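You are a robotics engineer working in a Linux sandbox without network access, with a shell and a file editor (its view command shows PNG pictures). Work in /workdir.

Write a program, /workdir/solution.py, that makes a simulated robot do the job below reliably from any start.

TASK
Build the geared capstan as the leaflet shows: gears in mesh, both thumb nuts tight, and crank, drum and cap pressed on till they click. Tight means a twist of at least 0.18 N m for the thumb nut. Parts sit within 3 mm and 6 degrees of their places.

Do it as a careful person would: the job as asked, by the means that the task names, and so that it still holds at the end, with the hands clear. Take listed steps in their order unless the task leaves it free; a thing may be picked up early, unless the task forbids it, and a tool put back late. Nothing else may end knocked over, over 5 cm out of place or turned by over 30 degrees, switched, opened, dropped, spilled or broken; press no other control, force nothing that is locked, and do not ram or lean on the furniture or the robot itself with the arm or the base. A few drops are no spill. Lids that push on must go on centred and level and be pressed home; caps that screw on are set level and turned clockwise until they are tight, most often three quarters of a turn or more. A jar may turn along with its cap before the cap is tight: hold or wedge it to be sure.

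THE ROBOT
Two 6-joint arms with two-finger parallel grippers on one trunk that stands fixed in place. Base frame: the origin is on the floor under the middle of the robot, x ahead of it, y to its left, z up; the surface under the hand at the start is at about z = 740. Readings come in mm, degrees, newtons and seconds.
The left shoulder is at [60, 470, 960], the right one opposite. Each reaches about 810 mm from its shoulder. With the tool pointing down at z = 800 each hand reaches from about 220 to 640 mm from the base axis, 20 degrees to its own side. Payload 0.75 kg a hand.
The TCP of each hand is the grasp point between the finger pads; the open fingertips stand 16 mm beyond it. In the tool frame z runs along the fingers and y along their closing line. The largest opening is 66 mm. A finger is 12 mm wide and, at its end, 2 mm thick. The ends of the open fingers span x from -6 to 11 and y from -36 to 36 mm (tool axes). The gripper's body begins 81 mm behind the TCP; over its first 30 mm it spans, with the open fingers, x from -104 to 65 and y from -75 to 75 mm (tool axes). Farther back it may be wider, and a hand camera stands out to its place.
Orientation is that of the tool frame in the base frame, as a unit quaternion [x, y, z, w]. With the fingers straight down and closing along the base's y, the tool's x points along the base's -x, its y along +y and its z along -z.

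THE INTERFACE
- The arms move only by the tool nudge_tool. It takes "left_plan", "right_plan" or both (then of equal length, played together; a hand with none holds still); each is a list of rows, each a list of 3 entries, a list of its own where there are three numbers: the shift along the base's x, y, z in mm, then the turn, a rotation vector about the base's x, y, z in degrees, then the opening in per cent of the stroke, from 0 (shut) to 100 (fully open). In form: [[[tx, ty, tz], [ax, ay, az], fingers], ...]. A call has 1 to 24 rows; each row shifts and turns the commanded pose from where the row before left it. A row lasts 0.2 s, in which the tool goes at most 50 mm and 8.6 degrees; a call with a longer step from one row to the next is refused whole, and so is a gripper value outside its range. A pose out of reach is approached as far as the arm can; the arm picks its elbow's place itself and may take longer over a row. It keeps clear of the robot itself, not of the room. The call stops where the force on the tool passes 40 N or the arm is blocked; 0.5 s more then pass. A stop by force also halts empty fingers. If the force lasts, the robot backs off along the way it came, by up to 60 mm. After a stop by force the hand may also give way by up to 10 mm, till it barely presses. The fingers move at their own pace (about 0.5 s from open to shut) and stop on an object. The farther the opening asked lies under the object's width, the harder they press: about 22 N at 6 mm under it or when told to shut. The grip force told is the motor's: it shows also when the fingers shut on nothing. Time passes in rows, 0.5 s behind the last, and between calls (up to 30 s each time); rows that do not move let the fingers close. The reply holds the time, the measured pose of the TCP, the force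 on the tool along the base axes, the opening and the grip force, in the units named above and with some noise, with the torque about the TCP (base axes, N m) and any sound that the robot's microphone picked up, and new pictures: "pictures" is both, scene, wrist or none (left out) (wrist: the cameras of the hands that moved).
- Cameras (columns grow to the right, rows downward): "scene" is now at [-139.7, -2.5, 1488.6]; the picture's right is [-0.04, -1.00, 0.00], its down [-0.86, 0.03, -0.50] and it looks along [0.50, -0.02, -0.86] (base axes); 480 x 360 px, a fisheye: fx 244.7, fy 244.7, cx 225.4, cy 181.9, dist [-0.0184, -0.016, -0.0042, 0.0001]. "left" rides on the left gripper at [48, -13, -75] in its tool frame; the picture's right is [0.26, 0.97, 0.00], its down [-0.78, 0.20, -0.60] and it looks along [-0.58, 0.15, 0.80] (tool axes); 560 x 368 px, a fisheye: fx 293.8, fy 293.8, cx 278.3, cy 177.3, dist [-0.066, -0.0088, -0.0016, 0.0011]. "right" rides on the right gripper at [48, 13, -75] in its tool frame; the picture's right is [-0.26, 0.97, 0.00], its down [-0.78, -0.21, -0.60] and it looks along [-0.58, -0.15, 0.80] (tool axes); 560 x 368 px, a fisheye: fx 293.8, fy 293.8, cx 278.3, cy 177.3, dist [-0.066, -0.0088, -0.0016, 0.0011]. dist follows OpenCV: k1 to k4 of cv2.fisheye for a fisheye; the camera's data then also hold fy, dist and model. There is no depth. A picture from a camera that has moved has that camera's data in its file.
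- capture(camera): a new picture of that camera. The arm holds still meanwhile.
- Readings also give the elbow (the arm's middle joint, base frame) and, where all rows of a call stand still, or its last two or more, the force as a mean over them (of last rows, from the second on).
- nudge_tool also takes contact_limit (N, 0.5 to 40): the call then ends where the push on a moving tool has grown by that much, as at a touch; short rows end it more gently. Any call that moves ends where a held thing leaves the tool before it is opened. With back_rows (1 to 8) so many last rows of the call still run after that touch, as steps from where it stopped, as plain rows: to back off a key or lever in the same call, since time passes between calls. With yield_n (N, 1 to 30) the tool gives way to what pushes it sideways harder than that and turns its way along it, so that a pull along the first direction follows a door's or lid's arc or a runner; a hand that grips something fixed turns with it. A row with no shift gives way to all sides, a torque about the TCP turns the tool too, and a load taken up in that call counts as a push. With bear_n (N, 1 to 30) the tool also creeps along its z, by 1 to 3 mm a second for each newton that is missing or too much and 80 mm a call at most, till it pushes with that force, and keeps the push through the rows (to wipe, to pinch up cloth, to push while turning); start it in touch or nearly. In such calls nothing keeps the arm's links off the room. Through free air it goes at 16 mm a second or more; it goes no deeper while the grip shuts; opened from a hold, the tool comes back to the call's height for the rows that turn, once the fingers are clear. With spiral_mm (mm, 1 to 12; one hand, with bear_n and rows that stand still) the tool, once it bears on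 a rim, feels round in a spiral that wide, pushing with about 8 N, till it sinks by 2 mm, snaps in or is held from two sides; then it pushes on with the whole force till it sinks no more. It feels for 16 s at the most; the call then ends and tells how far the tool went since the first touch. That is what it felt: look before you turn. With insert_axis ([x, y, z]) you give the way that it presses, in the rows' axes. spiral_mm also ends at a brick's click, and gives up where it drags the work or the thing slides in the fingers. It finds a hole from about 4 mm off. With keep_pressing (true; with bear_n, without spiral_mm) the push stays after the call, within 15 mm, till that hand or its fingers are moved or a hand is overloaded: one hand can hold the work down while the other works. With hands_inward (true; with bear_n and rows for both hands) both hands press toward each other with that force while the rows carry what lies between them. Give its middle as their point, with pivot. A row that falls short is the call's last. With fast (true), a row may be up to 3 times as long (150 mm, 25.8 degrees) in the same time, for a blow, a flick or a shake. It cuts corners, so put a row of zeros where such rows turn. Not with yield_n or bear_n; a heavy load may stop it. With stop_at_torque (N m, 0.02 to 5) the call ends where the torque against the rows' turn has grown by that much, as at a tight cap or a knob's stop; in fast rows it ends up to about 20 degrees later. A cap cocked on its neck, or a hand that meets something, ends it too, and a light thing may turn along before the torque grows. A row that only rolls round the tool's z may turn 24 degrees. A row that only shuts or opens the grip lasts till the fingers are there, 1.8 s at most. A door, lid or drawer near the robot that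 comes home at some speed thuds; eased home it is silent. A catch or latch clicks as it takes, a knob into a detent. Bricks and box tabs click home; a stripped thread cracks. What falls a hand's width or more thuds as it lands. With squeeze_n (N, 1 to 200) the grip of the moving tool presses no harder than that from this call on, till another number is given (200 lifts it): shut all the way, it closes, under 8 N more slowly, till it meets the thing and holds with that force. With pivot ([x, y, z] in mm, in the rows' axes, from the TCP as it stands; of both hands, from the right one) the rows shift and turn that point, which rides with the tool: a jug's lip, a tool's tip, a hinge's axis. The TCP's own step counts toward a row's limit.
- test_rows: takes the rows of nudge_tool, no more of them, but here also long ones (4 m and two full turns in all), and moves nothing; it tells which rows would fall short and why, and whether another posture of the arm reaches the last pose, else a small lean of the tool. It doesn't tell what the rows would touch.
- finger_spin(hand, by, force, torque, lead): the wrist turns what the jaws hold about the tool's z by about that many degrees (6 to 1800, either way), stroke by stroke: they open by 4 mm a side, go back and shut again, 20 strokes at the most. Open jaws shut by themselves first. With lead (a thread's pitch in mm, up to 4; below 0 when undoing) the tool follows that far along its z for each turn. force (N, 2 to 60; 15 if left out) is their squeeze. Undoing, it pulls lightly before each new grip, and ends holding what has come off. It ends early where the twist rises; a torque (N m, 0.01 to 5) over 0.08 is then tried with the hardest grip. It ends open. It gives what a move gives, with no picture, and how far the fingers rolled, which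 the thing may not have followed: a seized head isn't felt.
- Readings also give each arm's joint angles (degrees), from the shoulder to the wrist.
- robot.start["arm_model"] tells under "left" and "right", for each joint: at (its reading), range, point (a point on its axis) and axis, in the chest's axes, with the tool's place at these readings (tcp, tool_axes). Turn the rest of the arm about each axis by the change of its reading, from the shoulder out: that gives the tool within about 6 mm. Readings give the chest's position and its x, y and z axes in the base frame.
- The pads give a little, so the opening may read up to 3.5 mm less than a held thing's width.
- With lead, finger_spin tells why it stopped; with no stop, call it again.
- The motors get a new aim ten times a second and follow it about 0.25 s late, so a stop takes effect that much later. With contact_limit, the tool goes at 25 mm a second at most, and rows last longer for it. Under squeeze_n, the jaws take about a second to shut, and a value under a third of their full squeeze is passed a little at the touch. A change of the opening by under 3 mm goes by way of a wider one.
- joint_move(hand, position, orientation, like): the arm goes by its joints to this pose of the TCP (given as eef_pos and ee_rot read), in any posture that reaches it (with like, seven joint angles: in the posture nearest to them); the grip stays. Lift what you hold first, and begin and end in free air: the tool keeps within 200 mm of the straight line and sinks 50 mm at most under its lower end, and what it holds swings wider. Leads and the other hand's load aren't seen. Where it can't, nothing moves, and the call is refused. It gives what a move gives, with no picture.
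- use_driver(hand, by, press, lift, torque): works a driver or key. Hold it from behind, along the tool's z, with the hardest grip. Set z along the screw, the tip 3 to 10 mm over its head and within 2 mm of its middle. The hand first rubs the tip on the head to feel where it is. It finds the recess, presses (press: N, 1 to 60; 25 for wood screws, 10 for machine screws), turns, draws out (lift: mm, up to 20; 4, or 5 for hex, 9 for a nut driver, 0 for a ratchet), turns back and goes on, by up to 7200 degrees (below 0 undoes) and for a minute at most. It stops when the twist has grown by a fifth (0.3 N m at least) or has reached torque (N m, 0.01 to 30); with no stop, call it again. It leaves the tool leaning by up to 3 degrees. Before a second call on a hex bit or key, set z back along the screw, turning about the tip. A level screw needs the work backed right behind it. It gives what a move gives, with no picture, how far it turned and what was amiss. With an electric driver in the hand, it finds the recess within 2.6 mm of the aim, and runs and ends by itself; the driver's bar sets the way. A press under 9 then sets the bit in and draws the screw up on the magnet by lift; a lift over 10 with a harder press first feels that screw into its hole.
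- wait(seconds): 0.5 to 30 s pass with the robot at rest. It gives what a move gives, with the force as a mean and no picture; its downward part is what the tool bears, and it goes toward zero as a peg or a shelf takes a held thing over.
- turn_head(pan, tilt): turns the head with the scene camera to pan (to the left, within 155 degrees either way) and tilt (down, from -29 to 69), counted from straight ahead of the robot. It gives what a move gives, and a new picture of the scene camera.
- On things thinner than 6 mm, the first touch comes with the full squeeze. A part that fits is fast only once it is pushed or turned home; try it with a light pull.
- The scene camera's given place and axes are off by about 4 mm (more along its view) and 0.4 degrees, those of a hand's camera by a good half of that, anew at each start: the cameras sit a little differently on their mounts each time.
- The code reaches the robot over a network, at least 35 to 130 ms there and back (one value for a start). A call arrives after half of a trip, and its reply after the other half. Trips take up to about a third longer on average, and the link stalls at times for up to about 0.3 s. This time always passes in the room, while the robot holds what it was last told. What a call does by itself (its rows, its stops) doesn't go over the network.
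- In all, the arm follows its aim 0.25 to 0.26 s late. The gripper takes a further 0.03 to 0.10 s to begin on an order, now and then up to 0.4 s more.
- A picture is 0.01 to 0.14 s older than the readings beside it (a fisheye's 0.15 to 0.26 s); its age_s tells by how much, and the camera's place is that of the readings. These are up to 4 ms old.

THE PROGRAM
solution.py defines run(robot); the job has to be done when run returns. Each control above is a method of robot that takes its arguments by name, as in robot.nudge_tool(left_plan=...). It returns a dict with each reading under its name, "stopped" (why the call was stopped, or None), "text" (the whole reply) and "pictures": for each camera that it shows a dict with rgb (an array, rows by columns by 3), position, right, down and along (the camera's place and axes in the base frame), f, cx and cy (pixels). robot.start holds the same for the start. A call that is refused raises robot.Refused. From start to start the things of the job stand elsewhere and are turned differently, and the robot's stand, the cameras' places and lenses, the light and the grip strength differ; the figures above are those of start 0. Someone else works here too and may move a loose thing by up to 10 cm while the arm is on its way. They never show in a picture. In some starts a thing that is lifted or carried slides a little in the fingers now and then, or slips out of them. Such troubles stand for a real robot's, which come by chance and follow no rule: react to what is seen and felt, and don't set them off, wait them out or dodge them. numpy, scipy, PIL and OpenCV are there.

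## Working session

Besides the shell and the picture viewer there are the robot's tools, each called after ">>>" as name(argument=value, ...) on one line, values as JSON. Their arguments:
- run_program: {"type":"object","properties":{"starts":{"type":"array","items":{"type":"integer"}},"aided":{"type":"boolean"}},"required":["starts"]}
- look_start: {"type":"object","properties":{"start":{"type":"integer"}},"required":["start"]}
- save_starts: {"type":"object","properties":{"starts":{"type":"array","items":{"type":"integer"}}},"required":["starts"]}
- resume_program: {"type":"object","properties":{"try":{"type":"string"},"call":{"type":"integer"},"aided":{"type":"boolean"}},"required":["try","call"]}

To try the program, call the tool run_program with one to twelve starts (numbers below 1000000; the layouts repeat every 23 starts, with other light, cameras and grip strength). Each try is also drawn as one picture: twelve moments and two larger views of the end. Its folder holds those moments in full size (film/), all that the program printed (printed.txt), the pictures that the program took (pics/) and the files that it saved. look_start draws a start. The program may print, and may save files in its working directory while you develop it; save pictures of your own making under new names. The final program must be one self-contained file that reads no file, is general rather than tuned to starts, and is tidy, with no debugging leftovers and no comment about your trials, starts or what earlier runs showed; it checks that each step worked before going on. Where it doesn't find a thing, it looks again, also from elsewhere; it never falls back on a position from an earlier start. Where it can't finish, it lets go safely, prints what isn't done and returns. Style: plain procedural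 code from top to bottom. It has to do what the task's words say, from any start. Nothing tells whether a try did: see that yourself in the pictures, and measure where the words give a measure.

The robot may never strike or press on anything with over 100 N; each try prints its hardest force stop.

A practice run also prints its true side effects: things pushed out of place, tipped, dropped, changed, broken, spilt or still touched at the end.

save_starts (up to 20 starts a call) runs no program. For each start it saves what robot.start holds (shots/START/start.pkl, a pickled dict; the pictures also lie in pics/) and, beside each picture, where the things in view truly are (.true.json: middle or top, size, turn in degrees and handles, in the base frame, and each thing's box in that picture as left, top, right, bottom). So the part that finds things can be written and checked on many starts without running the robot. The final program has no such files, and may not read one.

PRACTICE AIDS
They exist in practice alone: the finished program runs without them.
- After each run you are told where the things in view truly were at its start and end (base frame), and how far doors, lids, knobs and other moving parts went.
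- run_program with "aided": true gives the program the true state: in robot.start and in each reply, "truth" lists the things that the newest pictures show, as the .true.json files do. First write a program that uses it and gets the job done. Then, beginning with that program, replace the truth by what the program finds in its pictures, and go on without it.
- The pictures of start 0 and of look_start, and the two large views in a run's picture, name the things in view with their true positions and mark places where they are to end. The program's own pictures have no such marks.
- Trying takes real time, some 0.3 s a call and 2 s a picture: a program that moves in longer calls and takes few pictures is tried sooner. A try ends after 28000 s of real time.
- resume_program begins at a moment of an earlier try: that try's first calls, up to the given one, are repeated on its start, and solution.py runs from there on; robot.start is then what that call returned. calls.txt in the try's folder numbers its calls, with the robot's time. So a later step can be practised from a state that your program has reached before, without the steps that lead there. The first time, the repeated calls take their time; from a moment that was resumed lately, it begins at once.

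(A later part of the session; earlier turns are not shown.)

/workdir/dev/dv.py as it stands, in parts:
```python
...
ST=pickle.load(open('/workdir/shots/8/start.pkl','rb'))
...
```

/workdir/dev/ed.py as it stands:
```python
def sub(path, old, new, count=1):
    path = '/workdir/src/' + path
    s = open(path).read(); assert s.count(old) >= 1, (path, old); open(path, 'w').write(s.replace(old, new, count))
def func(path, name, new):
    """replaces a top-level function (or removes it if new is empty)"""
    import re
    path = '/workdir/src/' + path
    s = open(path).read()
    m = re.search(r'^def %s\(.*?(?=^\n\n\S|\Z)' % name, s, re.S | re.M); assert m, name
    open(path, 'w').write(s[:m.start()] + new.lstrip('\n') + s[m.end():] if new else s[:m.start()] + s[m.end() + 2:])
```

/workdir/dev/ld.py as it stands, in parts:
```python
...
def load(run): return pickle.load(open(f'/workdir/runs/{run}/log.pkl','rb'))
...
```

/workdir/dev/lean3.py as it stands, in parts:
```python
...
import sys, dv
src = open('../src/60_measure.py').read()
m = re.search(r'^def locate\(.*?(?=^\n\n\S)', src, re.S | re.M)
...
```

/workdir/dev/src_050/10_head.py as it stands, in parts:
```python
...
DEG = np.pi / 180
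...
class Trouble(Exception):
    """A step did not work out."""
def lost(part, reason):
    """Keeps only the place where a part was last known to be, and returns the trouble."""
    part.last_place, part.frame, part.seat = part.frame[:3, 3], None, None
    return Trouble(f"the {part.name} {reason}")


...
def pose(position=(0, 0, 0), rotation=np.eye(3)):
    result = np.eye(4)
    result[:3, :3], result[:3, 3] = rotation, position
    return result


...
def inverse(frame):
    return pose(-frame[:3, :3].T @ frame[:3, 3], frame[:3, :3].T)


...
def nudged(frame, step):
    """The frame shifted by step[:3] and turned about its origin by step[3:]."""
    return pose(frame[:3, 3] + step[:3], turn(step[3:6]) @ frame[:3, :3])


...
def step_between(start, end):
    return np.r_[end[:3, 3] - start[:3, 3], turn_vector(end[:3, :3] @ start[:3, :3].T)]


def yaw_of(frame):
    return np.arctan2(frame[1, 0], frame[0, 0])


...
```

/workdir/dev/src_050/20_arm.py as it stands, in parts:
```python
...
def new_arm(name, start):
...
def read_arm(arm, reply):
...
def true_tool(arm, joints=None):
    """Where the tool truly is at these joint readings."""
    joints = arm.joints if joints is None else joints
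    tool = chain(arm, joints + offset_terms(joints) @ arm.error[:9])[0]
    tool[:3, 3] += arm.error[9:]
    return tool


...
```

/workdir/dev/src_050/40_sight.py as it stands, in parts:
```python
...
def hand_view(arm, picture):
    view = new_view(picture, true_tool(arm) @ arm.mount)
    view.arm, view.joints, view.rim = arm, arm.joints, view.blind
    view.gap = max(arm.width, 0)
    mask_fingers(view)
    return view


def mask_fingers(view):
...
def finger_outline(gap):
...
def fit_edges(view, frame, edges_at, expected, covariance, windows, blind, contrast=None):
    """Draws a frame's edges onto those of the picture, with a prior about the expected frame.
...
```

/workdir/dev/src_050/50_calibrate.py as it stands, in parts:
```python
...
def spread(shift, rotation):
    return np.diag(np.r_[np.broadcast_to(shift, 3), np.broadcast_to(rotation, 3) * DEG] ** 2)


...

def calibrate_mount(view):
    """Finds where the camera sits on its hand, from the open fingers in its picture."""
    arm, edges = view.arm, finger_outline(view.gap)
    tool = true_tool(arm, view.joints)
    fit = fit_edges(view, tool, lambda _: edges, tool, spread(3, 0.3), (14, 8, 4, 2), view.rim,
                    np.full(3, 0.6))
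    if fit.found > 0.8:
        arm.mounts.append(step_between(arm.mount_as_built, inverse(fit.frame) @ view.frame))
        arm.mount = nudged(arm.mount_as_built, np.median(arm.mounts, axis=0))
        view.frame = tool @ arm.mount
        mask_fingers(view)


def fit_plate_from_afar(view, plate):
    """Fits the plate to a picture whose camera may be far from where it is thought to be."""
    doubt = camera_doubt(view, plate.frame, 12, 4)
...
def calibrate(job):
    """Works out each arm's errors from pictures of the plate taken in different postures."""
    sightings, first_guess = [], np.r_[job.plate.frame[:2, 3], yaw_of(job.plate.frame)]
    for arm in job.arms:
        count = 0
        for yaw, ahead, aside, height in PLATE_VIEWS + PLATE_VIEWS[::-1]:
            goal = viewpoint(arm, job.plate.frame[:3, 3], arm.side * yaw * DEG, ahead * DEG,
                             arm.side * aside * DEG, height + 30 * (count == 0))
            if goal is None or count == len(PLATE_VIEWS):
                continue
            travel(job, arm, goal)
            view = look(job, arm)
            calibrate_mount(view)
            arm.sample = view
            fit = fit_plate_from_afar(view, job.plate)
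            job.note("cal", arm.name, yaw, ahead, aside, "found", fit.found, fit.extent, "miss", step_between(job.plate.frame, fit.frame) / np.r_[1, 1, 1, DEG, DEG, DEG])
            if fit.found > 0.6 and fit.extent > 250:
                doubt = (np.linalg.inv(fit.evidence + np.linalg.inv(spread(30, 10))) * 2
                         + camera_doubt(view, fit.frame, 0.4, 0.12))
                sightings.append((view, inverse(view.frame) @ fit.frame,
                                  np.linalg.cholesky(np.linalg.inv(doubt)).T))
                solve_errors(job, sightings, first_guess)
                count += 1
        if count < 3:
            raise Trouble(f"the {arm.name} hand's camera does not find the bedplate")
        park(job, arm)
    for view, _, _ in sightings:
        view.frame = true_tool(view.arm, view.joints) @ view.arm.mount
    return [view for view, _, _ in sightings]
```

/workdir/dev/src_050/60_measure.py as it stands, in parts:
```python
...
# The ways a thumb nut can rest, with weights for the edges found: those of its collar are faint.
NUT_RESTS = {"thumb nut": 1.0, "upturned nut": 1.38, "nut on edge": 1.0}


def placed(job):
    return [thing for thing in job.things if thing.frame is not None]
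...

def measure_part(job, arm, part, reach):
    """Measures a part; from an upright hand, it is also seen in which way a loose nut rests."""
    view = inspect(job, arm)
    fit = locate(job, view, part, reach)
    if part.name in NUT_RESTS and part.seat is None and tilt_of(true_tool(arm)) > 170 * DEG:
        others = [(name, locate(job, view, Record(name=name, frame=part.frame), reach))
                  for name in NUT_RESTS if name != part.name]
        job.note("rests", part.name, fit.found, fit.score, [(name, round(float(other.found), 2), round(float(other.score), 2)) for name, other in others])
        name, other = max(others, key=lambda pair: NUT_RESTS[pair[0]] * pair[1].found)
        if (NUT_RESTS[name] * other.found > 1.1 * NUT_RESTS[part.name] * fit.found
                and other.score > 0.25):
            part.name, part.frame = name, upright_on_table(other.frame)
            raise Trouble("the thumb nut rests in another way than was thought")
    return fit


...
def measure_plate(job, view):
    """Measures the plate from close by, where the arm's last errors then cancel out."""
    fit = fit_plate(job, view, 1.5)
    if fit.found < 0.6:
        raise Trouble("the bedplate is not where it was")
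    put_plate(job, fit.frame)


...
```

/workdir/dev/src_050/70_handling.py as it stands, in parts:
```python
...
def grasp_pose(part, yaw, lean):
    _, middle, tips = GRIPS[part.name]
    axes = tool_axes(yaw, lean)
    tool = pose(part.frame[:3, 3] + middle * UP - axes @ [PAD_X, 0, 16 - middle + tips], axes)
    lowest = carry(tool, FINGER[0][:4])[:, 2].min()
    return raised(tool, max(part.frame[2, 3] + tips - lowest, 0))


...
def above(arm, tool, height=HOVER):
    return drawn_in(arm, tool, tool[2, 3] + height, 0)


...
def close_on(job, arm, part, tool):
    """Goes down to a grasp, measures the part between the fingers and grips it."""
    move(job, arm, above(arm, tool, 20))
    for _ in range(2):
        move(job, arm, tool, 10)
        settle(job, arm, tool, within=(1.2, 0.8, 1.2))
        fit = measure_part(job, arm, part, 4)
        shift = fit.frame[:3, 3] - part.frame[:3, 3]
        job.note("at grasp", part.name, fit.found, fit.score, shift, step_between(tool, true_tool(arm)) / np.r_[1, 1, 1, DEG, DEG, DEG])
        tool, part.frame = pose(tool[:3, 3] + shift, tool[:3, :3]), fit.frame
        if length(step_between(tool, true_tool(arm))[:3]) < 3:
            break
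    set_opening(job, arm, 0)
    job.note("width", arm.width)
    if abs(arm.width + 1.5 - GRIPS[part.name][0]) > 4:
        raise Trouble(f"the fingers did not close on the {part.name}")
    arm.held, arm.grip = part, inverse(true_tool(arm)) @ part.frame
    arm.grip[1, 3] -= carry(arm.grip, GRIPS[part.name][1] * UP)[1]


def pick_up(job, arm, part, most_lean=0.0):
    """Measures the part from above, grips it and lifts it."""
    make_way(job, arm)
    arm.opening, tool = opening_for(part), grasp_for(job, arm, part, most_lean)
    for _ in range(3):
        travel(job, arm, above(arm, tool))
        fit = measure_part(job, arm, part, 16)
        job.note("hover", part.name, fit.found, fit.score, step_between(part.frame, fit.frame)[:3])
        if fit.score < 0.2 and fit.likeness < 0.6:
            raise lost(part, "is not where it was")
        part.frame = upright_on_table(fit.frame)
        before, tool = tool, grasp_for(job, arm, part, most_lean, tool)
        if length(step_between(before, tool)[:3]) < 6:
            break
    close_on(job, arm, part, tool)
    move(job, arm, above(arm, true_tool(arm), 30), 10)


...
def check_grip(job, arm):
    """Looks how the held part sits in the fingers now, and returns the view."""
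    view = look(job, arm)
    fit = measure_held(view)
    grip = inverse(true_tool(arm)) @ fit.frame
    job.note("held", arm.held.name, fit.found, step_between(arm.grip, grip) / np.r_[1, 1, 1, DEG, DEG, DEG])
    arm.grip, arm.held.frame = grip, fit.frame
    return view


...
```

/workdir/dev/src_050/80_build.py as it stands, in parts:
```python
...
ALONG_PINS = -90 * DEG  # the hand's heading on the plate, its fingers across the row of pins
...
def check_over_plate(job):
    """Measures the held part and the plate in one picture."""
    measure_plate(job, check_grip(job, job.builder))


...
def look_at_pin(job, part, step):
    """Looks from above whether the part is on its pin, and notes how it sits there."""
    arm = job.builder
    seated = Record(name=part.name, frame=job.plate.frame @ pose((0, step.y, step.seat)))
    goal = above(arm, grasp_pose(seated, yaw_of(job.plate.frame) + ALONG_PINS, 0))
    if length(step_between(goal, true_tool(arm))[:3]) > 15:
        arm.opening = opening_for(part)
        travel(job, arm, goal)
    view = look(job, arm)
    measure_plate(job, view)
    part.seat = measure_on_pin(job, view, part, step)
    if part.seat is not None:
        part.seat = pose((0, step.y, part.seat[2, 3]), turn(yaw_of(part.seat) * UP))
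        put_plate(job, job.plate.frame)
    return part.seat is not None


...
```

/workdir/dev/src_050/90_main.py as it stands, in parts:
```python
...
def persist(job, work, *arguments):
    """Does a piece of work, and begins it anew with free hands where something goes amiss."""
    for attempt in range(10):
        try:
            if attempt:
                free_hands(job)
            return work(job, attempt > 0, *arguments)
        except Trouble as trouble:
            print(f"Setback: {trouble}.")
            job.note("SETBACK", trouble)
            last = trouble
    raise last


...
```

```bash
cd /workdir/dev && python3 - <<'EOF'
from ed import *
func('50_calibrate.py', 'calibrate_mount', '''
def calibrate_mount(view):
    """Finds where the camera sits on its hand, from the open fingers in its picture."""
    arm, edges = view.arm, finger_outline(view.gap)
    tool = true_tool(arm, view.joints)
    fits = [fit_edges(view, tool @ pose(5 * shift), lambda _: edges, tool, spread(3, 0.3),
                      (30, 20, 14, 8, 4, 2), view.rim, np.full(3, 0.6))
            for shift in (np.zeros(3), *np.eye(3), *-np.eye(3))]
    fit = max(fits, key=lambda fit: fit.found)
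    if fit.found > 0.8:
        arm.mounts.append(step_between(arm.mount_as_built, inverse(fit.frame) @ view.frame))
        arm.mount = nudged(arm.mount_as_built, np.median(arm.mounts, axis=0))
        view.frame = tool @ arm.mount
        mask_fingers(view)
''')
sub('50_calibrate.py', '''        if count < 3:
            raise Trouble(f"the {arm.name} hand's camera does not find the bedplate")
''', '''        if count < 3 or not arm.mounts:
            raise Trouble(f"the {arm.name} hand's camera does not find the bedplate or the fingers")
''')
sub('80_build.py', '''    seated = Record(name=part.name, frame=job.plate.frame @ pose((0, step.y, step.seat)))
    goal = above(arm, grasp_pose(seated, yaw_of(job.plate.frame) + ALONG_PINS, 0))
''', '''    part.frame = job.plate.frame @ pose((0, step.y, step.seat))
    goal = above(arm, grasp_pose(part, yaw_of(job.plate.frame) + ALONG_PINS, 0))
''')
sub('60_measure.py', '''NUT_RESTS = {"thumb nut": 1.0, "upturned nut": 1.38, "nut on edge": 1.0}
''', '''NUT_RESTS = {"thumb nut": 1.0, "upturned nut": 1.38, "nut on edge": 1.0}
# The bar's long sides are found even if it has moved along them, and the cap's outline is faint.
LEAST_FOUND = {"bridge bar": 0.72, "cap": 0.1}
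''')
sub('60_measure.py', '''def measure_part(job, arm, part, reach):
''', '''def borne_out(part, fit):
    """Whether a close picture shows enough of the part's outline to trust the fit."""
    return fit.found > LEAST_FOUND.get(part.name, 0.25)


def measure_part(job, arm, part, reach):
''')
sub('70_handling.py', '''        tool, part.frame = pose(tool[:3, 3] + shift, tool[:3, :3]), fit.frame
''', '''        if not borne_out(part, fit):
            raise lost(part, "is not seen between the fingers")
        tool, part.frame = pose(tool[:3, 3] + shift, tool[:3, :3]), fit.frame
''')
sub('70_handling.py', '''        if fit.score < 0.2 and fit.likeness < 0.6:
''', '''        if not borne_out(part, fit) or fit.score < 0.2 and fit.likeness < 0.6:
''')
sub('70_handling.py', '''    """Looks how the held part sits in the fingers now, and returns the view."""
''', '''    """Looks how the held part sits in the fingers now, and returns the view and the fit."""
''')
sub('70_handling.py', '''    arm.grip, arm.held.frame = grip, fit.frame
    return view
''', '''    arm.grip, arm.held.frame = grip, fit.frame
    return view, fit
''')
sub('80_build.py', '''    measure_plate(job, check_grip(job, job.builder))
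''', '''    part = job.builder.held
    view, fit = check_grip(job, job.builder)
    if not borne_out(part, fit):
        raise Trouble(f"the {part.name} does not sit well between the fingers")
    measure_plate(job, view)
''')
EOF
cat > /tmp/t.py <<'EOF'
from rp import *
import sys, time
for run in sys.argv[1:]:
    arms = {}
    for t, r in load(run):
        if r['n'] > 36: break
        for c, p in (r.get('pictures') or {}).items():
            if c == 'scene': continue
            arm = arms.setdefault(c, new_arm(c, ST)); read_arm(arm, r); v = hand_view(arm, p)
            t0 = time.process_time(); calibrate_mount(v)
            print(run, r['n'], c, len(arm.mounts), (arm.mounts[-1] / np.r_[1,1,1,DEG,DEG,DEG]).round(2) if arm.mounts else None, '%.2fs' % (time.process_time() - t0))
EOF
cd /workdir && dev/build.sh dev/x_common.py dev/x_full.py && cd dev && cp /tmp/t.py mt3.py && python3 mt3.py 050_start1169 050_start1164; ls ../runs | grep 050
```

```text
050_start1169 5 left 1 [-3.36  3.68  0.52 -0.08 -0.12 -0.06] 0.10s
050_start1169 7 left 2 [-3.25  3.67  0.4  -0.09 -0.2  -0.07] 0.10s
050_start1169 9 left 3 [-3.31  3.67  0.59 -0.08 -0.17 -0.08] 0.09s
050_start1169 11 left 4 [-3.31  3.59  0.52 -0.13 -0.16 -0.09] 0.09s
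050_start1169 13 left 5 [-3.37  3.6   0.62 -0.12 -0.13 -0.09] 0.08s
050_start1169 15 left 6 [-3.36  3.69  0.61 -0.07 -0.13 -0.08] 0.08s
050_start1169 17 left 7 [-3.37  3.63  0.48 -0.11 -0.12 -0.08] 0.08s
050_start1169 20 right 1 [-0.72 -1.47 -2.03 -0.03  0.02  0.19] 0.08s
050_start1169 22 right 2 [-0.68 -1.52 -2.07 -0.06  0.    0.19] 0.09s
050_start1169 24 right 3 [-0.7  -1.46 -2.16 -0.03  0.03  0.2 ] 0.09s
050_start1169 26 right 4 [-0.65 -1.44 -2.01 -0.02 -0.03  0.22] 0.08s
050_start1169 28 right 5 [-0.69 -1.53 -1.98 -0.05  0.    0.19] 0.08s
050_start1169 30 right 6 [-0.73 -1.49 -2.   -0.03  0.03  0.19] 0.08s
050_start1169 32 right 7 [-0.68 -1.44 -2.03 -0.02  0.    0.2 ] 0.08s
050_start1169 35 right 8 [-0.65 -1.47 -2.02 -0.03 -0.02  0.19] 0.08s
050_start1164 5 left 1 [-0.28  0.74  0.09 -0.15 -0.   -0.14] 0.07s
050_start1164 7 left 2 [-0.19  0.67  0.16 -0.19 -0.08 -0.17] 0.07s
050_start1164 9 left 3 [-0.2   0.68  0.25 -0.16 -0.08 -0.17] 0.07s
050_start1164 11 left 4 [-0.2   0.7   0.27 -0.16 -0.08 -0.16] 0.07s
050_start1164 13 left 5 [-0.27  0.7   0.2  -0.15 -0.02 -0.16] 0.07s
050_start1164 15 left 6 [-0.17  0.77  0.17 -0.12 -0.09 -0.14] 0.08s
050_start1164 17 left 7 [-0.18  0.74  0.15 -0.14 -0.09 -0.16] 0.08s
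050_start1164 20 right 1 [ 1.67 -0.28 -1.4   0.23 -0.02  0.05] 0.08s
050_start1164 22 right 2 [ 1.7  -0.33 -1.43  0.2  -0.02  0.04] 0.08s
050_start1164 24 right 3 [ 1.65 -0.28 -1.49  0.23  0.02  0.05] 0.08s
050_start1164 26 right 4 [ 1.74 -0.33 -1.25  0.22 -0.09  0.05] 0.08s
050_start1164 28 right 5 [ 1.67 -0.35 -1.41  0.21 -0.01  0.04] 0.07s
050_start1164 30 right 6 [ 1.61 -0.33 -1.39  0.22  0.03  0.04] 0.07s
050_start1164 32 right 7 [ 1.59 -0.22 -1.47  0.25  0.04  0.08] 0.08s
050_start1164 35 right 8 [ 1.64 -0.17 -1.47  0.23 -0.    0.12] 0.08s
050_start1154
050_start1156
050_start1161
050_start1163
050_start1164
050_start1166
050_start1169
050_start1171
050_start932
050_start941
```

```bash
cd /workdir/dev && python3 - <<'EOF'
from ed import *
sub('90_main.py', '''    except Trouble as trouble:
        print(f"Giving up''', '''    except Exception as trouble:  # whatever has gone wrong, the hands still have to let go
        print(f"Giving up''')
EOF
cd /workdir && python3 dev/final.py && cp solution.py dev/final_051.py && dev/build.sh dev/x_common.py dev/x_full.py && du -sh runs/* | sort -h | tail -3; df -h . | tail -1
```

```text
unused []
2122 lines
394M	runs/023_start24
489M	runs/023_start34
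496M	runs/023_start29
/dev/vda        252G   32G   50G  40% /
```

>>> run_program(starts=[1164,1169,1380,1381,1382,1383,1384,1385,1386,1387,1388,1389], aided=true)

```text
start 1164: the program ran to its end; ended at 1415 s after 839 calls; force stops 0; side effects: none; picture: runs/051_start1164/film.png
truly, at the start (base frame, mm): drive pinion middle [594.0, 349.0, 766.0], turned -159.0 degrees; double gear middle [556.0, 164.0, 750.0], turned -29.0 degrees; double gear middle [598.0, -313.0, 750.0], turned -55.0 degrees; output gear middle [490.0, -275.0, 755.0], turned -77.0 degrees; short spacer middle [485.0, 294.0, 745.0], turned -26.0 degrees; bridge pillar middle [441.0, 337.0, 757.0], turned -69.0 degrees; bridge pillar middle [510.0, 507.0, 757.0], turned -49.0 degrees; bridge bar middle [305.0, 158.0, 744.0], turned 107.0 degrees; thumb nut middle [346.0, -84.0, 747.0], turned -134.0 degrees; thumb nut middle [385.0, -239.0, 747.0], turned -56.0 degrees; hand crank middle [591.0, -1.0, 754.0], turned -116.0 degrees; capstan drum middle [314.0, -259.0, 763.0], turned -111.0 degrees; drum cap middle [357.0, -162.0, 748.0], turned -34.0 degrees; capstan bedplate middle [445.0, 100.0, 775.0], turned -90.0 degrees; launch battery middle [345.0, -370.0, 750.0], turned -86.0 degrees; deck bollard middle [440.0, -370.0, 750.0], turned -90.0 degrees
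truly, at the end (base frame, mm): drive pinion middle [433.0, 171.0, 778.0], turned 71.0 degrees; double gear middle [426.0, 135.0, 762.0], turned -140.0 degrees; double gear middle [419.0, 100.0, 773.0], turned -129.0 degrees; output gear middle [412.0, 65.0, 789.0], turned -116.0 degrees; bridge pillar middle [403.0, 20.0, 769.0], turned 170.0 degrees; bridge bar middle [422.0, 118.0, 790.0], turned 79.0 degrees; thumb nut middle [442.0, 216.0, 802.0], turned 131.0 degrees; thumb nut middle [403.0, 20.0, 802.0], turned -113.0 degrees; hand crank middle [433.0, 171.0, 812.0], turned 78.0 degrees; capstan drum middle [412.0, 65.0, 820.0], turned -157.0 degrees; drum cap middle [412.0, 65.0, 844.0], turned -101.0 degrees; steering servo middle [265.0, -450.0, 753.0], turned -82.0 degrees; launch motor middle [270.0, -361.0, 750.0], turned -96.0 degrees; trim weight middle [345.0, -465.0, 748.0], turned -95.0 degrees; launch battery middle [345.0, -370.0, 750.0], turned -86.0 degrees; deck bollard middle [440.0, -450.0, 750.0], turned -90.0 degrees
Setback: the pinion is not where it was.
Setback: the thumb nut has slipped out of the fingers.
Setback: the thumb nut has slipped out of the fingers.
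built

start 1169: the program ran to its end; ended at 1360 s after 778 calls; force stops 0; side effects: none; picture: runs/051_start1169/film.png
truly, at the start (base frame, mm): drive pinion middle [606.0, 60.0, 766.0], turned -40.0 degrees; double gear middle [323.0, 493.0, 750.0], turned 48.0 degrees; double gear middle [513.0, -163.0, 750.0], turned 58.0 degrees; output gear middle [397.0, -271.0, 755.0], turned 144.0 degrees; short spacer middle [510.0, 293.0, 745.0], turned -82.0 degrees; long spacer middle [386.0, 75.0, 751.0], turned 35.0 degrees; bridge pillar middle [595.0, 287.0, 757.0], turned -129.0 degrees; bridge pillar middle [423.0, 26.0, 757.0], turned 66.0 degrees; bridge bar middle [355.0, 227.0, 744.0], turned 72.0 degrees; thumb nut middle [313.0, 49.0, 747.0], turned 111.0 degrees; thumb nut middle [338.0, -78.0, 747.0], turned -24.0 degrees; hand crank middle [524.0, -313.0, 754.0], turned -81.0 degrees; capstan drum middle [415.0, -174.0, 763.0], turned -99.0 degrees; drum cap middle [310.0, -246.0, 748.0], turned -160.0 degrees; capstan bedplate middle [495.0, 100.0, 775.0], turned -90.0 degrees; launch motor middle [320.0, -361.0, 750.0], turned -96.0 degrees
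truly, at the end (base frame, mm): double gear middle [462.0, 134.0, 762.0], turned -104.0 degrees; double gear middle [448.0, 101.0, 773.0], turned -14.0 degrees; output gear middle [434.0, 68.0, 789.0], turned 76.0 degrees; bridge pillar middle [416.0, 26.0, 769.0], turned 68.0 degrees; bridge bar middle [454.0, 119.0, 790.0], turned -113.0 degrees; thumb nut middle [494.0, 210.0, 802.0], turned -12.0 degrees; thumb nut middle [416.0, 26.0, 802.0], turned -135.0 degrees; hand crank middle [476.0, 167.0, 812.0], turned -76.0 degrees; capstan drum middle [434.0, 68.0, 820.0], turned -163.0 degrees; drum cap middle [434.0, 68.0, 844.0], turned 146.0 degrees; steering servo middle [315.0, -450.0, 753.0], turned -82.0 degrees; launch motor middle [320.0, -361.0, 750.0], turned -96.0 degrees; trim weight middle [395.0, -465.0, 748.0], turned -95.0 degrees; launch battery middle [395.0, -370.0, 750.0], turned -86.0 degrees; main deck middle [345.0, -635.0, 758.0], turned -88.0 degrees; deck bollard middle [490.0, -450.0, 750.0], turned -90.0 degrees
built

start 1380: the program ran to its end; ended at 1379 s after 750 calls; force stops 0; side effects: none; picture: runs/051_start1380/film.png
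truly, at the start (base frame, mm): drive pinion middle [499.0, 296.0, 766.0], turned 101.0 degrees; double gear middle [560.0, 74.0, 750.0], turned -122.0 degrees; double gear middle [338.0, -184.0, 750.0], turned -10.0 degrees; output gear middle [654.0, -129.0, 755.0], turned -44.0 degrees; short spacer middle [427.0, 482.0, 745.0], turned 41.0 degrees; long spacer middle [592.0, 168.0, 751.0], turned -11.0 degrees; bridge pillar middle [531.0, 165.0, 757.0], turned 109.0 degrees; bridge pillar middle [420.0, 258.0, 757.0], turned 25.0 degrees; bridge bar middle [290.0, 131.0, 744.0], turned -64.0 degrees; thumb nut middle [501.0, -101.0, 747.0], turned 5.0 degrees; thumb nut middle [390.0, -53.0, 747.0], turned 23.0 degrees; hand crank middle [557.0, -9.0, 754.0], turned 88.0 degrees; capstan drum middle [427.0, -213.0, 763.0], turned -134.0 degrees; drum cap middle [281.0, -68.0, 748.0], turned -72.0 degrees; capstan bedplate middle [445.0, 100.0, 775.0], turned -90.0 degrees; launch battery middle [345.0, -370.0, 750.0], turned -86.0 degrees
truly, at the end (base frame, mm): drive pinion middle [428.0, 162.0, 778.0], turned -24.0 degrees; double gear middle [422.0, 126.0, 762.0], turned 119.0 degrees; double gear middle [415.0, 91.0, 773.0], turned -91.0 degrees; output gear middle [409.0, 56.0, 789.0], turned 31.0 degrees; bridge pillar middle [401.0, 11.0, 769.0], turned -1.0 degrees; bridge bar middle [418.0, 110.0, 790.0], turned -100.0 degrees; thumb nut middle [401.0, 10.0, 802.0], turned -85.0 degrees; thumb nut middle [436.0, 207.0, 802.0], turned -117.0 degrees; hand crank middle [428.0, 162.0, 812.0], turned -88.0 degrees; capstan drum middle [409.0, 56.0, 820.0], turned 175.0 degrees; drum cap middle [409.0, 56.0, 844.0], turned -103.0 degrees; steering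 servo middle [265.0, -450.0, 753.0], turned -82.0 degrees; launch motor middle [270.0, -361.0, 750.0], turned -96.0 degrees; trim weight middle [345.0, -465.0, 748.0], turned -95.0 degrees; launch battery middle [345.0, -370.0, 750.0], turned -86.0 degrees; deck bollard middle [440.0, -450.0, 750.0], turned -90.0 degrees
built

start 1381: the program ran to its end; ended at 1322 s after 777 calls; force stops 0; side effects: none; picture: runs/051_start1381/film.png
truly, at the start (base frame, mm): drive pinion middle [469.0, 331.0, 766.0], turned -40.0 degrees; double gear middle [674.0, 385.0, 750.0], turned 44.0 degrees; double gear middle [635.0, -294.0, 750.0], turned -172.0 degrees; output gear middle [525.0, -264.0, 755.0], turned -122.0 degrees; short spacer middle [294.0, 251.0, 745.0], turned -142.0 degrees; long spacer middle [352.0, 81.0, 751.0], turned -167.0 degrees; bridge pillar middle [319.0, 359.0, 757.0], turned -46.0 degrees; bridge pillar middle [585.0, 211.0, 757.0], turned -158.0 degrees; bridge bar middle [288.0, 84.0, 744.0], turned -95.0 degrees; thumb nut middle [253.0, -188.0, 747.0], turned -63.0 degrees; thumb nut middle [537.0, -133.0, 747.0], turned -94.0 degrees; hand crank middle [464.0, -115.0, 754.0], turned -147.0 degrees; capstan drum middle [593.0, 74.0, 763.0], turned 38.0 degrees; drum cap middle [553.0, -57.0, 748.0], turned -59.0 degrees; capstan bedplate middle [445.0, 100.0, 775.0], turned -90.0 degrees; launch motor middle [270.0, -361.0, 750.0], turned -96.0 degrees
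truly, at the end (base frame, mm): drive pinion middle [434.0, 170.0, 778.0], turned -170.0 degrees; double gear middle [427.0, 135.0, 762.0], turned -82.0 degrees; double gear middle [420.0, 99.0, 773.0], turned 41.0 degrees; output gear middle [413.0, 64.0, 789.0], turned 81.0 degrees; bridge pillar middle [404.0, 19.0, 769.0], turned 87.0 degrees; bridge bar middle [423.0, 118.0, 790.0], turned -101.0 degrees; thumb nut middle [404.0, 19.0, 802.0], turned -179.0 degrees; hand crank middle [434.0, 170.0, 812.0], turned 161.0 degrees; capstan drum middle [413.0, 64.0, 820.0], turned 17.0 degrees; drum cap middle [413.0, 64.0, 844.0], turned -111.0 degrees; steering servo middle [265.0, -450.0, 753.0], turned -82.0 degrees; trim weight middle [345.0, -465.0, 748.0], turned -95.0 degrees; launch motor middle [270.0, -361.0, 750.0], turned -96.0 degrees; launch battery middle [345.0, -370.0, 750.0], turned -86.0 degrees; deck bollard middle [440.0, -450.0, 750.0], turned -90.0 degrees; deck bollard middle [440.0, -370.0, 750.0], turned -90.0 degrees
built

start 1382: the program ran to its end; ended at 1365 s after 777 calls; force stops 0; side effects: none; picture: runs/051_start1382/film.png
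truly, at the start (base frame, mm): drive pinion middle [497.0, 288.0, 766.0], turned -27.0 degrees; double gear middle [586.0, 37.0, 750.0], turned 23.0 degrees; double gear middle [575.0, -156.0, 750.0], turned 116.0 degrees; output gear middle [537.0, -49.0, 755.0], turned 156.0 degrees; short spacer middle [294.0, 368.0, 745.0], turned 154.0 degrees; long spacer middle [525.0, 127.0, 751.0], turned 17.0 degrees; bridge pillar middle [575.0, 297.0, 757.0], turned 3.0 degrees; bridge pillar middle [441.0, 355.0, 757.0], turned 34.0 degrees; bridge bar middle [286.0, 158.0, 744.0], turned -100.0 degrees; thumb nut middle [238.0, -229.0, 747.0], turned -79.0 degrees; thumb nut middle [260.0, -129.0, 747.0], turned -162.0 degrees; hand crank middle [416.0, -302.0, 754.0], turned -121.0 degrees; capstan drum middle [393.0, -169.0, 763.0], turned -64.0 degrees; drum cap middle [599.0, -302.0, 748.0], turned 6.0 degrees; capstan bedplate middle [445.0, 100.0, 775.0], turned -90.0 degrees; launch motor middle [270.0, -361.0, 750.0], turned -96.0 degrees
truly, at the end (base frame, mm): double gear middle [425.0, 141.0, 762.0], turned 148.0 degrees; double gear middle [418.0, 106.0, 773.0], turned 120.0 degrees; output gear middle [410.0, 70.0, 789.0], turned 144.0 degrees; bridge pillar middle [400.0, 26.0, 769.0], turned -120.0 degrees; bridge bar middle [421.0, 124.0, 790.0], turned -103.0 degrees; thumb nut middle [400.0, 26.0, 802.0], turned -19.0 degrees; thumb nut middle [443.0, 221.0, 802.0], turned 61.0 degrees; hand crank middle [433.0, 176.0, 812.0], turned -135.0 degrees; capstan drum middle [410.0, 70.0, 820.0], turned -118.0 degrees; drum cap middle [410.0, 70.0, 844.0], turned -27.0 degrees; steering servo middle [265.0, -450.0, 753.0], turned -82.0 degrees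; launch motor middle [270.0, -361.0, 750.0], turned -96.0 degrees; trim weight middle [345.0, -465.0, 748.0], turned -95.0 degrees; launch battery middle [345.0, -370.0, 750.0], turned -86.0 degrees; deck bollard middle [440.0, -450.0, 750.0], turned -90.0 degrees; deck bollard middle [440.0, -370.0, 750.0], turned -90.0 degrees
built

start 1383: the program ran to its end; ended at 1216 s after 706 calls; force stops 0; side effects: none; picture: runs/051_start1383/film.png
truly, at the start (base frame, mm): drive pinion middle [492.0, 438.0, 766.0], turned -52.0 degrees; double gear middle [561.0, 343.0, 750.0], turned -131.0 degrees; double gear middle [550.0, 38.0, 750.0], turned 50.0 degrees; output gear middle [515.0, -72.0, 755.0], turned 159.0 degrees; short spacer middle [537.0, 186.0, 745.0], turned -104.0 degrees; long spacer middle [440.0, 410.0, 751.0], turned -56.0 degrees; bridge pillar middle [408.0, 351.0, 757.0], turned -139.0 degrees; bridge pillar middle [306.0, 317.0, 757.0], turned -72.0 degrees; bridge bar middle [326.0, 91.0, 744.0], turned 98.0 degrees; thumb nut middle [320.0, -110.0, 747.0], turned -163.0 degrees; thumb nut middle [255.0, 147.0, 747.0], turned 4.0 degrees; hand crank middle [567.0, -214.0, 754.0], turned -72.0 degrees; capstan drum middle [363.0, -284.0, 763.0], turned 4.0 degrees; drum cap middle [423.0, -83.0, 748.0], turned 76.0 degrees; capstan bedplate middle [445.0, 100.0, 775.0], turned -90.0 degrees; launch battery middle [345.0, -370.0, 750.0], turned -86.0 degrees
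truly, at the end (base frame, mm): drive pinion middle [435.0, 171.0, 778.0], turned -174.0 degrees; double gear middle [428.0, 136.0, 762.0], turned 117.0 degrees; double gear middle [421.0, 101.0, 773.0], turned -45.0 degrees; output gear middle [414.0, 65.0, 789.0], turned -160.0 degrees; bridge pillar middle [404.0, 20.0, 769.0], turned 101.0 degrees; bridge bar middle [424.0, 119.0, 790.0], turned 78.0 degrees; thumb nut middle [404.0, 20.0, 802.0], turned 102.0 degrees; thumb nut middle [444.0, 216.0, 802.0], turned -143.0 degrees; hand crank middle [435.0, 171.0, 812.0], turned -121.0 degrees; capstan drum middle [414.0, 65.0, 820.0], turned -25.0 degrees; drum cap middle [414.0, 65.0, 844.0], turned -1.0 degrees; steering servo middle [265.0, -450.0, 753.0], turned -82.0 degrees; launch motor middle [271.0, -360.0, 750.0], turned -96.0 degrees; trim weight middle [345.0, -465.0, 748.0], turned -95.0 degrees; launch battery middle [345.0, -370.0, 750.0], turned -86.0 degrees; deck bollard middle [440.0, -450.0, 750.0], turned -90.0 degrees
built

start 1384: the program ran to its end; ended at 1376 s after 782 calls; force stops 0; side effects: none; picture: runs/051_start1384/film.png
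truly, at the start (base frame, mm): drive pinion middle [582.0, 219.0, 766.0], turned 122.0 degrees; double gear middle [602.0, 315.0, 750.0], turned -180.0 degrees; double gear middle [341.0, -26.0, 750.0], turned 30.0 degrees; output gear middle [386.0, -118.0, 755.0], turned 180.0 degrees; short spacer middle [284.0, -11.0, 745.0], turned 88.0 degrees; long spacer middle [392.0, 397.0, 751.0], turned 93.0 degrees; bridge pillar middle [653.0, 330.0, 757.0], turned 171.0 degrees; bridge pillar middle [424.0, 283.0, 757.0], turned 30.0 degrees; bridge bar middle [294.0, 141.0, 744.0], turned -119.0 degrees; thumb nut middle [598.0, 28.0, 747.0], turned 23.0 degrees; thumb nut middle [445.0, -191.0, 747.0], turned -62.0 degrees; hand crank middle [280.0, -226.0, 754.0], turned -15.0 degrees; capstan drum middle [517.0, -100.0, 763.0], turned 34.0 degrees; drum cap middle [329.0, -108.0, 748.0], turned -100.0 degrees; capstan bedplate middle [445.0, 100.0, 775.0], turned -90.0 degrees; launch battery middle [345.0, -370.0, 750.0], turned -86.0 degrees
truly, at the end (base frame, mm): double gear middle [424.0, 139.0, 762.0], turned -91.0 degrees; double gear middle [416.0, 104.0, 773.0], turned -172.0 degrees; output gear middle [408.0, 69.0, 789.0], turned -173.0 degrees; bridge pillar middle [397.0, 24.0, 769.0], turned 39.0 degrees; bridge bar middle [420.0, 122.0, 790.0], turned 77.0 degrees; thumb nut middle [443.0, 219.0, 802.0], turned -179.0 degrees; thumb nut middle [397.0, 24.0, 802.0], turned -157.0 degrees; hand crank middle [432.0, 174.0, 812.0], turned -164.0 degrees; capstan drum middle [408.0, 69.0, 820.0], turned -41.0 degrees; drum cap middle [408.0, 69.0, 844.0], turned -171.0 degrees; steering servo middle [265.0, -450.0, 753.0], turned -82.0 degrees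; launch motor middle [270.0, -361.0, 750.0], turned -96.0 degrees; trim weight middle [345.0, -465.0, 748.0], turned -95.0 degrees; launch battery middle [345.0, -370.0, 750.0], turned -86.0 degrees; deck bollard middle [440.0, -450.0, 750.0], turned -90.0 degrees; deck bollard middle [440.0, -370.0, 750.0], turned -90.0 degrees
Setback: the output gear is not where it was.
built

start 1385: the program ran to its end; ended at 1274 s after 713 calls; force stops 0; side effects: none; picture: runs/051_start1385/film.png
truly, at the start (base frame, mm): drive pinion middle [378.0, 428.0, 766.0], turned 17.0 degrees; double gear middle [594.0, 300.0, 750.0], turned 15.0 degrees; double gear middle [410.0, -125.0, 750.0], turned -131.0 degrees; output gear middle [624.0, 93.0, 755.0], turned 50.0 degrees; short spacer middle [321.0, 440.0, 745.0], turned 115.0 degrees; long spacer middle [380.0, 507.0, 751.0], turned -27.0 degrees; bridge pillar middle [280.0, 304.0, 757.0], turned 18.0 degrees; bridge pillar middle [395.0, 385.0, 757.0], turned -118.0 degrees; bridge bar middle [367.0, 188.0, 744.0], turned -91.0 degrees; thumb nut middle [494.0, -4.0, 747.0], turned -80.0 degrees; thumb nut middle [533.0, -267.0, 747.0], turned 124.0 degrees; hand crank middle [588.0, -40.0, 754.0], turned -139.0 degrees; capstan drum middle [619.0, -208.0, 763.0], turned 22.0 degrees; drum cap middle [365.0, -5.0, 748.0], turned -95.0 degrees; capstan bedplate middle [495.0, 150.0, 775.0], turned -90.0 degrees; launch motor middle [321.0, -310.0, 750.0], turned -96.0 degrees
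truly, at the end (base frame, mm): drive pinion middle [483.0, 212.0, 778.0], turned -148.0 degrees; double gear middle [478.0, 177.0, 762.0], turned -117.0 degrees; double gear middle [473.0, 141.0, 773.0], turned 164.0 degrees; output gear middle [468.0, 105.0, 789.0], turned 12.0 degrees; long spacer middle [468.0, 105.0, 763.0], turned -174.0 degrees; bridge pillar middle [461.0, 60.0, 769.0], turned 115.0 degrees; bridge bar middle [475.0, 160.0, 790.0], turned -98.0 degrees; thumb nut middle [490.0, 258.0, 802.0], turned 145.0 degrees; thumb nut middle [461.0, 60.0, 802.0], turned 125.0 degrees; hand crank middle [483.0, 212.0, 812.0], turned 108.0 degrees; capstan drum middle [468.0, 105.0, 820.0], turned -30.0 degrees; drum cap middle [468.0, 105.0, 844.0], turned 179.0 degrees; steering servo middle [315.0, -400.0, 753.0], turned -82.0 degrees; trim weight middle [395.0, -415.0, 748.0], turned -95.0 degrees; launch motor middle [321.0, -310.0, 750.0], turned -96.0 degrees; main deck middle [345.0, -585.0, 758.0], turned -88.0 degrees
Setback: the thumb nut has slipped out of the fingers.
built

start 1386: the program ran to its end; ended at 1355 s after 786 calls; force stops 0; side effects: none; picture: runs/051_start1386/film.png
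truly, at the start (base frame, mm): drive pinion middle [565.0, 445.0, 766.0], turned -111.0 degrees; double gear middle [387.0, 557.0, 750.0], turned 18.0 degrees; double gear middle [674.0, 244.0, 750.0], turned 24.0 degrees; output gear middle [586.0, -147.0, 755.0], turned 128.0 degrees; short spacer middle [594.0, 564.0, 745.0], turned 12.0 degrees; long spacer middle [614.0, 383.0, 751.0], turned -173.0 degrees; bridge pillar middle [473.0, 307.0, 757.0], turned -90.0 degrees; bridge pillar middle [710.0, 331.0, 757.0], turned -18.0 degrees; bridge bar middle [413.0, 228.0, 744.0], turned 92.0 degrees; thumb nut middle [425.0, -202.0, 747.0], turned -110.0 degrees; thumb nut middle [589.0, -30.0, 747.0], turned 77.0 degrees; hand crank middle [647.0, 51.0, 754.0], turned 4.0 degrees; capstan drum middle [453.0, -29.0, 763.0], turned 129.0 degrees; drum cap middle [654.0, -54.0, 748.0], turned -131.0 degrees; capstan bedplate middle [545.0, 200.0, 775.0], turned -90.0 degrees; launch motor middle [370.0, -261.0, 750.0], turned -96.0 degrees
truly, at the end (base frame, mm): drive pinion middle [530.0, 262.0, 778.0], turned 92.0 degrees; double gear middle [521.0, 227.0, 762.0], turned -141.0 degrees; double gear middle [512.0, 192.0, 773.0], turned -89.0 degrees; output gear middle [502.0, 158.0, 789.0], turned 39.0 degrees; bridge pillar middle [491.0, 113.0, 769.0], turned -68.0 degrees; bridge bar middle [516.0, 209.0, 790.0], turned -105.0 degrees; thumb nut middle [491.0, 113.0, 802.0], turned 162.0 degrees; hand crank middle [530.0, 262.0, 812.0], turned -41.0 degrees; capstan drum middle [502.0, 158.0, 820.0], turned 29.0 degrees; steering servo middle [365.0, -350.0, 753.0], turned -82.0 degrees; main deck middle [395.0, -535.0, 758.0], turned -88.0 degrees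; trim weight middle [445.0, -365.0, 748.0], turned -95.0 degrees; launch motor middle [370.0, -261.0, 750.0], turned -96.0 degrees; launch battery middle [445.0, -270.0, 750.0], turned -86.0 degrees; launch hull middle [560.0, -620.0, 788.0], turned -90.0 degrees; capstan bedplate middle [516.0, 210.0, 775.0], turned -105.0 degrees
Setback: the thumb nut is not where it was.
Setback: the right hand has no way to grip the cap.
Setback: neither hand has a way to grip the cap.
Setback: neither hand has a way to grip the cap.
Setback: neither hand has a way to grip the cap.
Setback: neither hand has a way to grip the cap.
Setback: neither hand has a way to grip the cap.
Setback: neither hand has a way to grip the cap.
Setback: neither hand has a way to grip the cap.
Setback: neither hand has a way to grip the cap.
Setback: neither hand has a way to grip the cap.
cap neither hand has a way to grip the cap

start 1387: the program ran to its end; ended at 1230 s after 683 calls; force stops 0; side effects: none; picture: runs/051_start1387/film.png
truly, at the start (base frame, mm): double gear middle [441.0, 393.0, 750.0], turned 114.0 degrees; double gear middle [299.0, -168.0, 750.0], turned -117.0 degrees; output gear middle [506.0, 19.0, 755.0], turned 65.0 degrees; short spacer middle [387.0, 472.0, 745.0], turned -85.0 degrees; long spacer middle [523.0, 352.0, 751.0], turned -134.0 degrees; bridge pillar middle [365.0, 313.0, 757.0], turned 116.0 degrees; bridge pillar middle [310.0, 435.0, 757.0], turned 106.0 degrees; bridge bar middle [287.0, 146.0, 744.0], turned -61.0 degrees; thumb nut middle [368.0, 358.0, 747.0], turned -124.0 degrees; thumb nut middle [557.0, 130.0, 747.0], turned 163.0 degrees; hand crank middle [533.0, 182.0, 754.0], turned -180.0 degrees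; capstan drum middle [565.0, -59.0, 763.0], turned -119.0 degrees; drum cap middle [246.0, -89.0, 748.0], turned -160.0 degrees; launch motor middle [271.0, -260.0, 750.0], turned -96.0 degrees; launch battery middle [345.0, -270.0, 750.0], turned -86.0 degrees; capstan bedplate middle [445.0, 200.0, 775.0], turned -90.0 degrees
truly, at the end (base frame, mm): double gear middle [435.0, 220.0, 762.0], turned -14.0 degrees; double gear middle [434.0, 184.0, 773.0], turned -160.0 degrees; output gear middle [432.0, 148.0, 789.0], turned -27.0 degrees; long spacer middle [432.0, 148.0, 763.0], turned 114.0 degrees; bridge pillar middle [430.0, 102.0, 769.0], turned -26.0 degrees; bridge bar middle [434.0, 203.0, 790.0], turned -93.0 degrees; thumb nut middle [439.0, 302.0, 802.0], turned 99.0 degrees; thumb nut middle [430.0, 102.0, 802.0], turned 78.0 degrees; hand crank middle [437.0, 256.0, 812.0], turned 77.0 degrees; capstan drum middle [432.0, 148.0, 820.0], turned -171.0 degrees; drum cap middle [432.0, 148.0, 844.0], turned -59.0 degrees; steering servo middle [265.0, -350.0, 753.0], turned -82.0 degrees; main deck middle [295.0, -535.0, 758.0], turned -88.0 degrees; trim weight middle [345.0, -365.0, 748.0], turned -95.0 degrees; launch motor middle [271.0, -260.0, 750.0], turned -96.0 degrees; launch battery middle [345.0, -270.0, 750.0], turned -86.0 degrees
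built

start 1388: the program ran to its end; ended at 2974 s after 1247 calls; force stops 0; side effects: gc nut1 on the floor; picture: runs/051_start1388/film.png
truly, at the start (base frame, mm): drive pinion middle [413.0, 479.0, 766.0], turned 143.0 degrees; double gear middle [271.0, 341.0, 750.0], turned -67.0 degrees; double gear middle [643.0, -102.0, 750.0], turned -96.0 degrees; output gear middle [344.0, -83.0, 755.0], turned 125.0 degrees; short spacer middle [347.0, 207.0, 745.0], turned 117.0 degrees; long spacer middle [409.0, 363.0, 751.0], turned -129.0 degrees; bridge pillar middle [520.0, 133.0, 757.0], turned -34.0 degrees; bridge pillar middle [327.0, 422.0, 757.0], turned -36.0 degrees; bridge bar middle [288.0, 135.0, 744.0], turned -90.0 degrees; thumb nut middle [591.0, -309.0, 747.0], turned 4.0 degrees; thumb nut middle [343.0, 56.0, 747.0], turned -12.0 degrees; hand crank middle [448.0, -242.0, 754.0], turned 2.0 degrees; capstan drum middle [456.0, -133.0, 763.0], turned -96.0 degrees; drum cap middle [526.0, -101.0, 748.0], turned -37.0 degrees; capstan bedplate middle [445.0, 100.0, 775.0], turned -90.0 degrees; launch battery middle [345.0, -370.0, 750.0], turned -86.0 degrees
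truly, at the end (base frame, mm): drive pinion middle [435.0, 169.0, 778.0], turned 10.0 degrees; double gear middle [431.0, 133.0, 762.0], turned -167.0 degrees; double gear middle [428.0, 97.0, 773.0], turned 31.0 degrees; output gear middle [423.0, 62.0, 789.0], turned 137.0 degrees; long spacer middle [423.0, 61.0, 763.0], turned 116.0 degrees; bridge pillar middle [418.0, 16.0, 769.0], turned 73.0 degrees; bridge bar middle [429.0, 116.0, 790.0], turned -96.0 degrees; thumb nut middle [440.0, 215.0, 802.0], turned -111.0 degrees; hand crank middle [448.0, -242.0, 754.0], turned 2.0 degrees; capstan drum middle [456.0, -133.0, 763.0], turned -96.0 degrees; steering servo middle [265.0, -450.0, 753.0], turned -82.0 degrees; launch motor middle [270.0, -361.0, 750.0], turned -96.0 degrees; trim weight middle [345.0, -465.0, 748.0], turned -95.0 degrees; launch battery middle [345.0, -370.0, 750.0], turned -86.0 degrees; deck bollard middle [440.0, -450.0, 750.0], turned -90.0 degrees; deck bollard middle [440.0, -370.0, 750.0], turned -90.0 degrees
Setback: the thumb nut has slipped out of the fingers.
Setback: the thumb nut is not to be found.
Setback: the thumb nut is not to be found.
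Setback: the thumb nut is not to be found.
Setback: the thumb nut is not to be found.
Setback: the thumb nut is not to be found.
Setback: the thumb nut is not to be found.
Setback: the thumb nut is not to be found.
Setback: the thumb nut is not to be found.
Setback: the thumb nut is not to be found.
thumb nut the thumb nut is not to be found

start 1389: the program ran to its end; ended at 1342 s after 747 calls; force stops 0; side effects: none; picture: runs/051_start1389/film.png
truly, at the start (base frame, mm): drive pinion middle [599.0, 80.0, 766.0], turned -143.0 degrees; double gear middle [384.0, 366.0, 750.0], turned -48.0 degrees; double gear middle [309.0, -92.0, 750.0], turned 174.0 degrees; output gear middle [544.0, -83.0, 755.0], turned -48.0 degrees; short spacer middle [339.0, 94.0, 745.0], turned -101.0 degrees; long spacer middle [274.0, 324.0, 751.0], turned 159.0 degrees; bridge pillar middle [647.0, 307.0, 757.0], turned -96.0 degrees; bridge pillar middle [265.0, 369.0, 757.0], turned -38.0 degrees; bridge bar middle [271.0, 171.0, 744.0], turned -91.0 degrees; thumb nut middle [355.0, -164.0, 747.0], turned -158.0 degrees; thumb nut middle [244.0, -82.0, 747.0], turned -165.0 degrees; hand crank middle [416.0, -103.0, 754.0], turned -101.0 degrees; capstan drum middle [536.0, -160.0, 763.0], turned 116.0 degrees; drum cap middle [418.0, -331.0, 748.0], turned 167.0 degrees; capstan bedplate middle [445.0, 100.0, 775.0], turned -90.0 degrees; launch battery middle [345.0, -370.0, 750.0], turned -86.0 degrees
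truly, at the end (base frame, mm): drive pinion middle [435.0, 175.0, 778.0], turned 127.0 degrees; double gear middle [428.0, 140.0, 762.0], turned -170.0 degrees; double gear middle [422.0, 104.0, 773.0], turned 100.0 degrees; output gear middle [416.0, 69.0, 789.0], turned -124.0 degrees; bridge pillar middle [408.0, 24.0, 769.0], turned 169.0 degrees; bridge bar middle [425.0, 122.0, 790.0], turned -100.0 degrees; thumb nut middle [408.0, 24.0, 802.0], turned 115.0 degrees; thumb nut middle [443.0, 221.0, 802.0], turned -102.0 degrees; hand crank middle [435.0, 175.0, 812.0], turned -162.0 degrees; capstan drum middle [416.0, 69.0, 820.0], turned 46.0 degrees; drum cap middle [416.0, 69.0, 844.0], turned 46.0 degrees; steering servo middle [265.0, -450.0, 753.0], turned -82.0 degrees; launch motor middle [270.0, -361.0, 750.0], turned -96.0 degrees; trim weight middle [345.0, -465.0, 748.0], turned -95.0 degrees; launch battery middle [345.0, -370.0, 750.0], turned -86.0 degrees; deck bollard middle [440.0, -450.0, 750.0], turned -90.0 degrees
Setback: the long spacer is not where it was.
built
```

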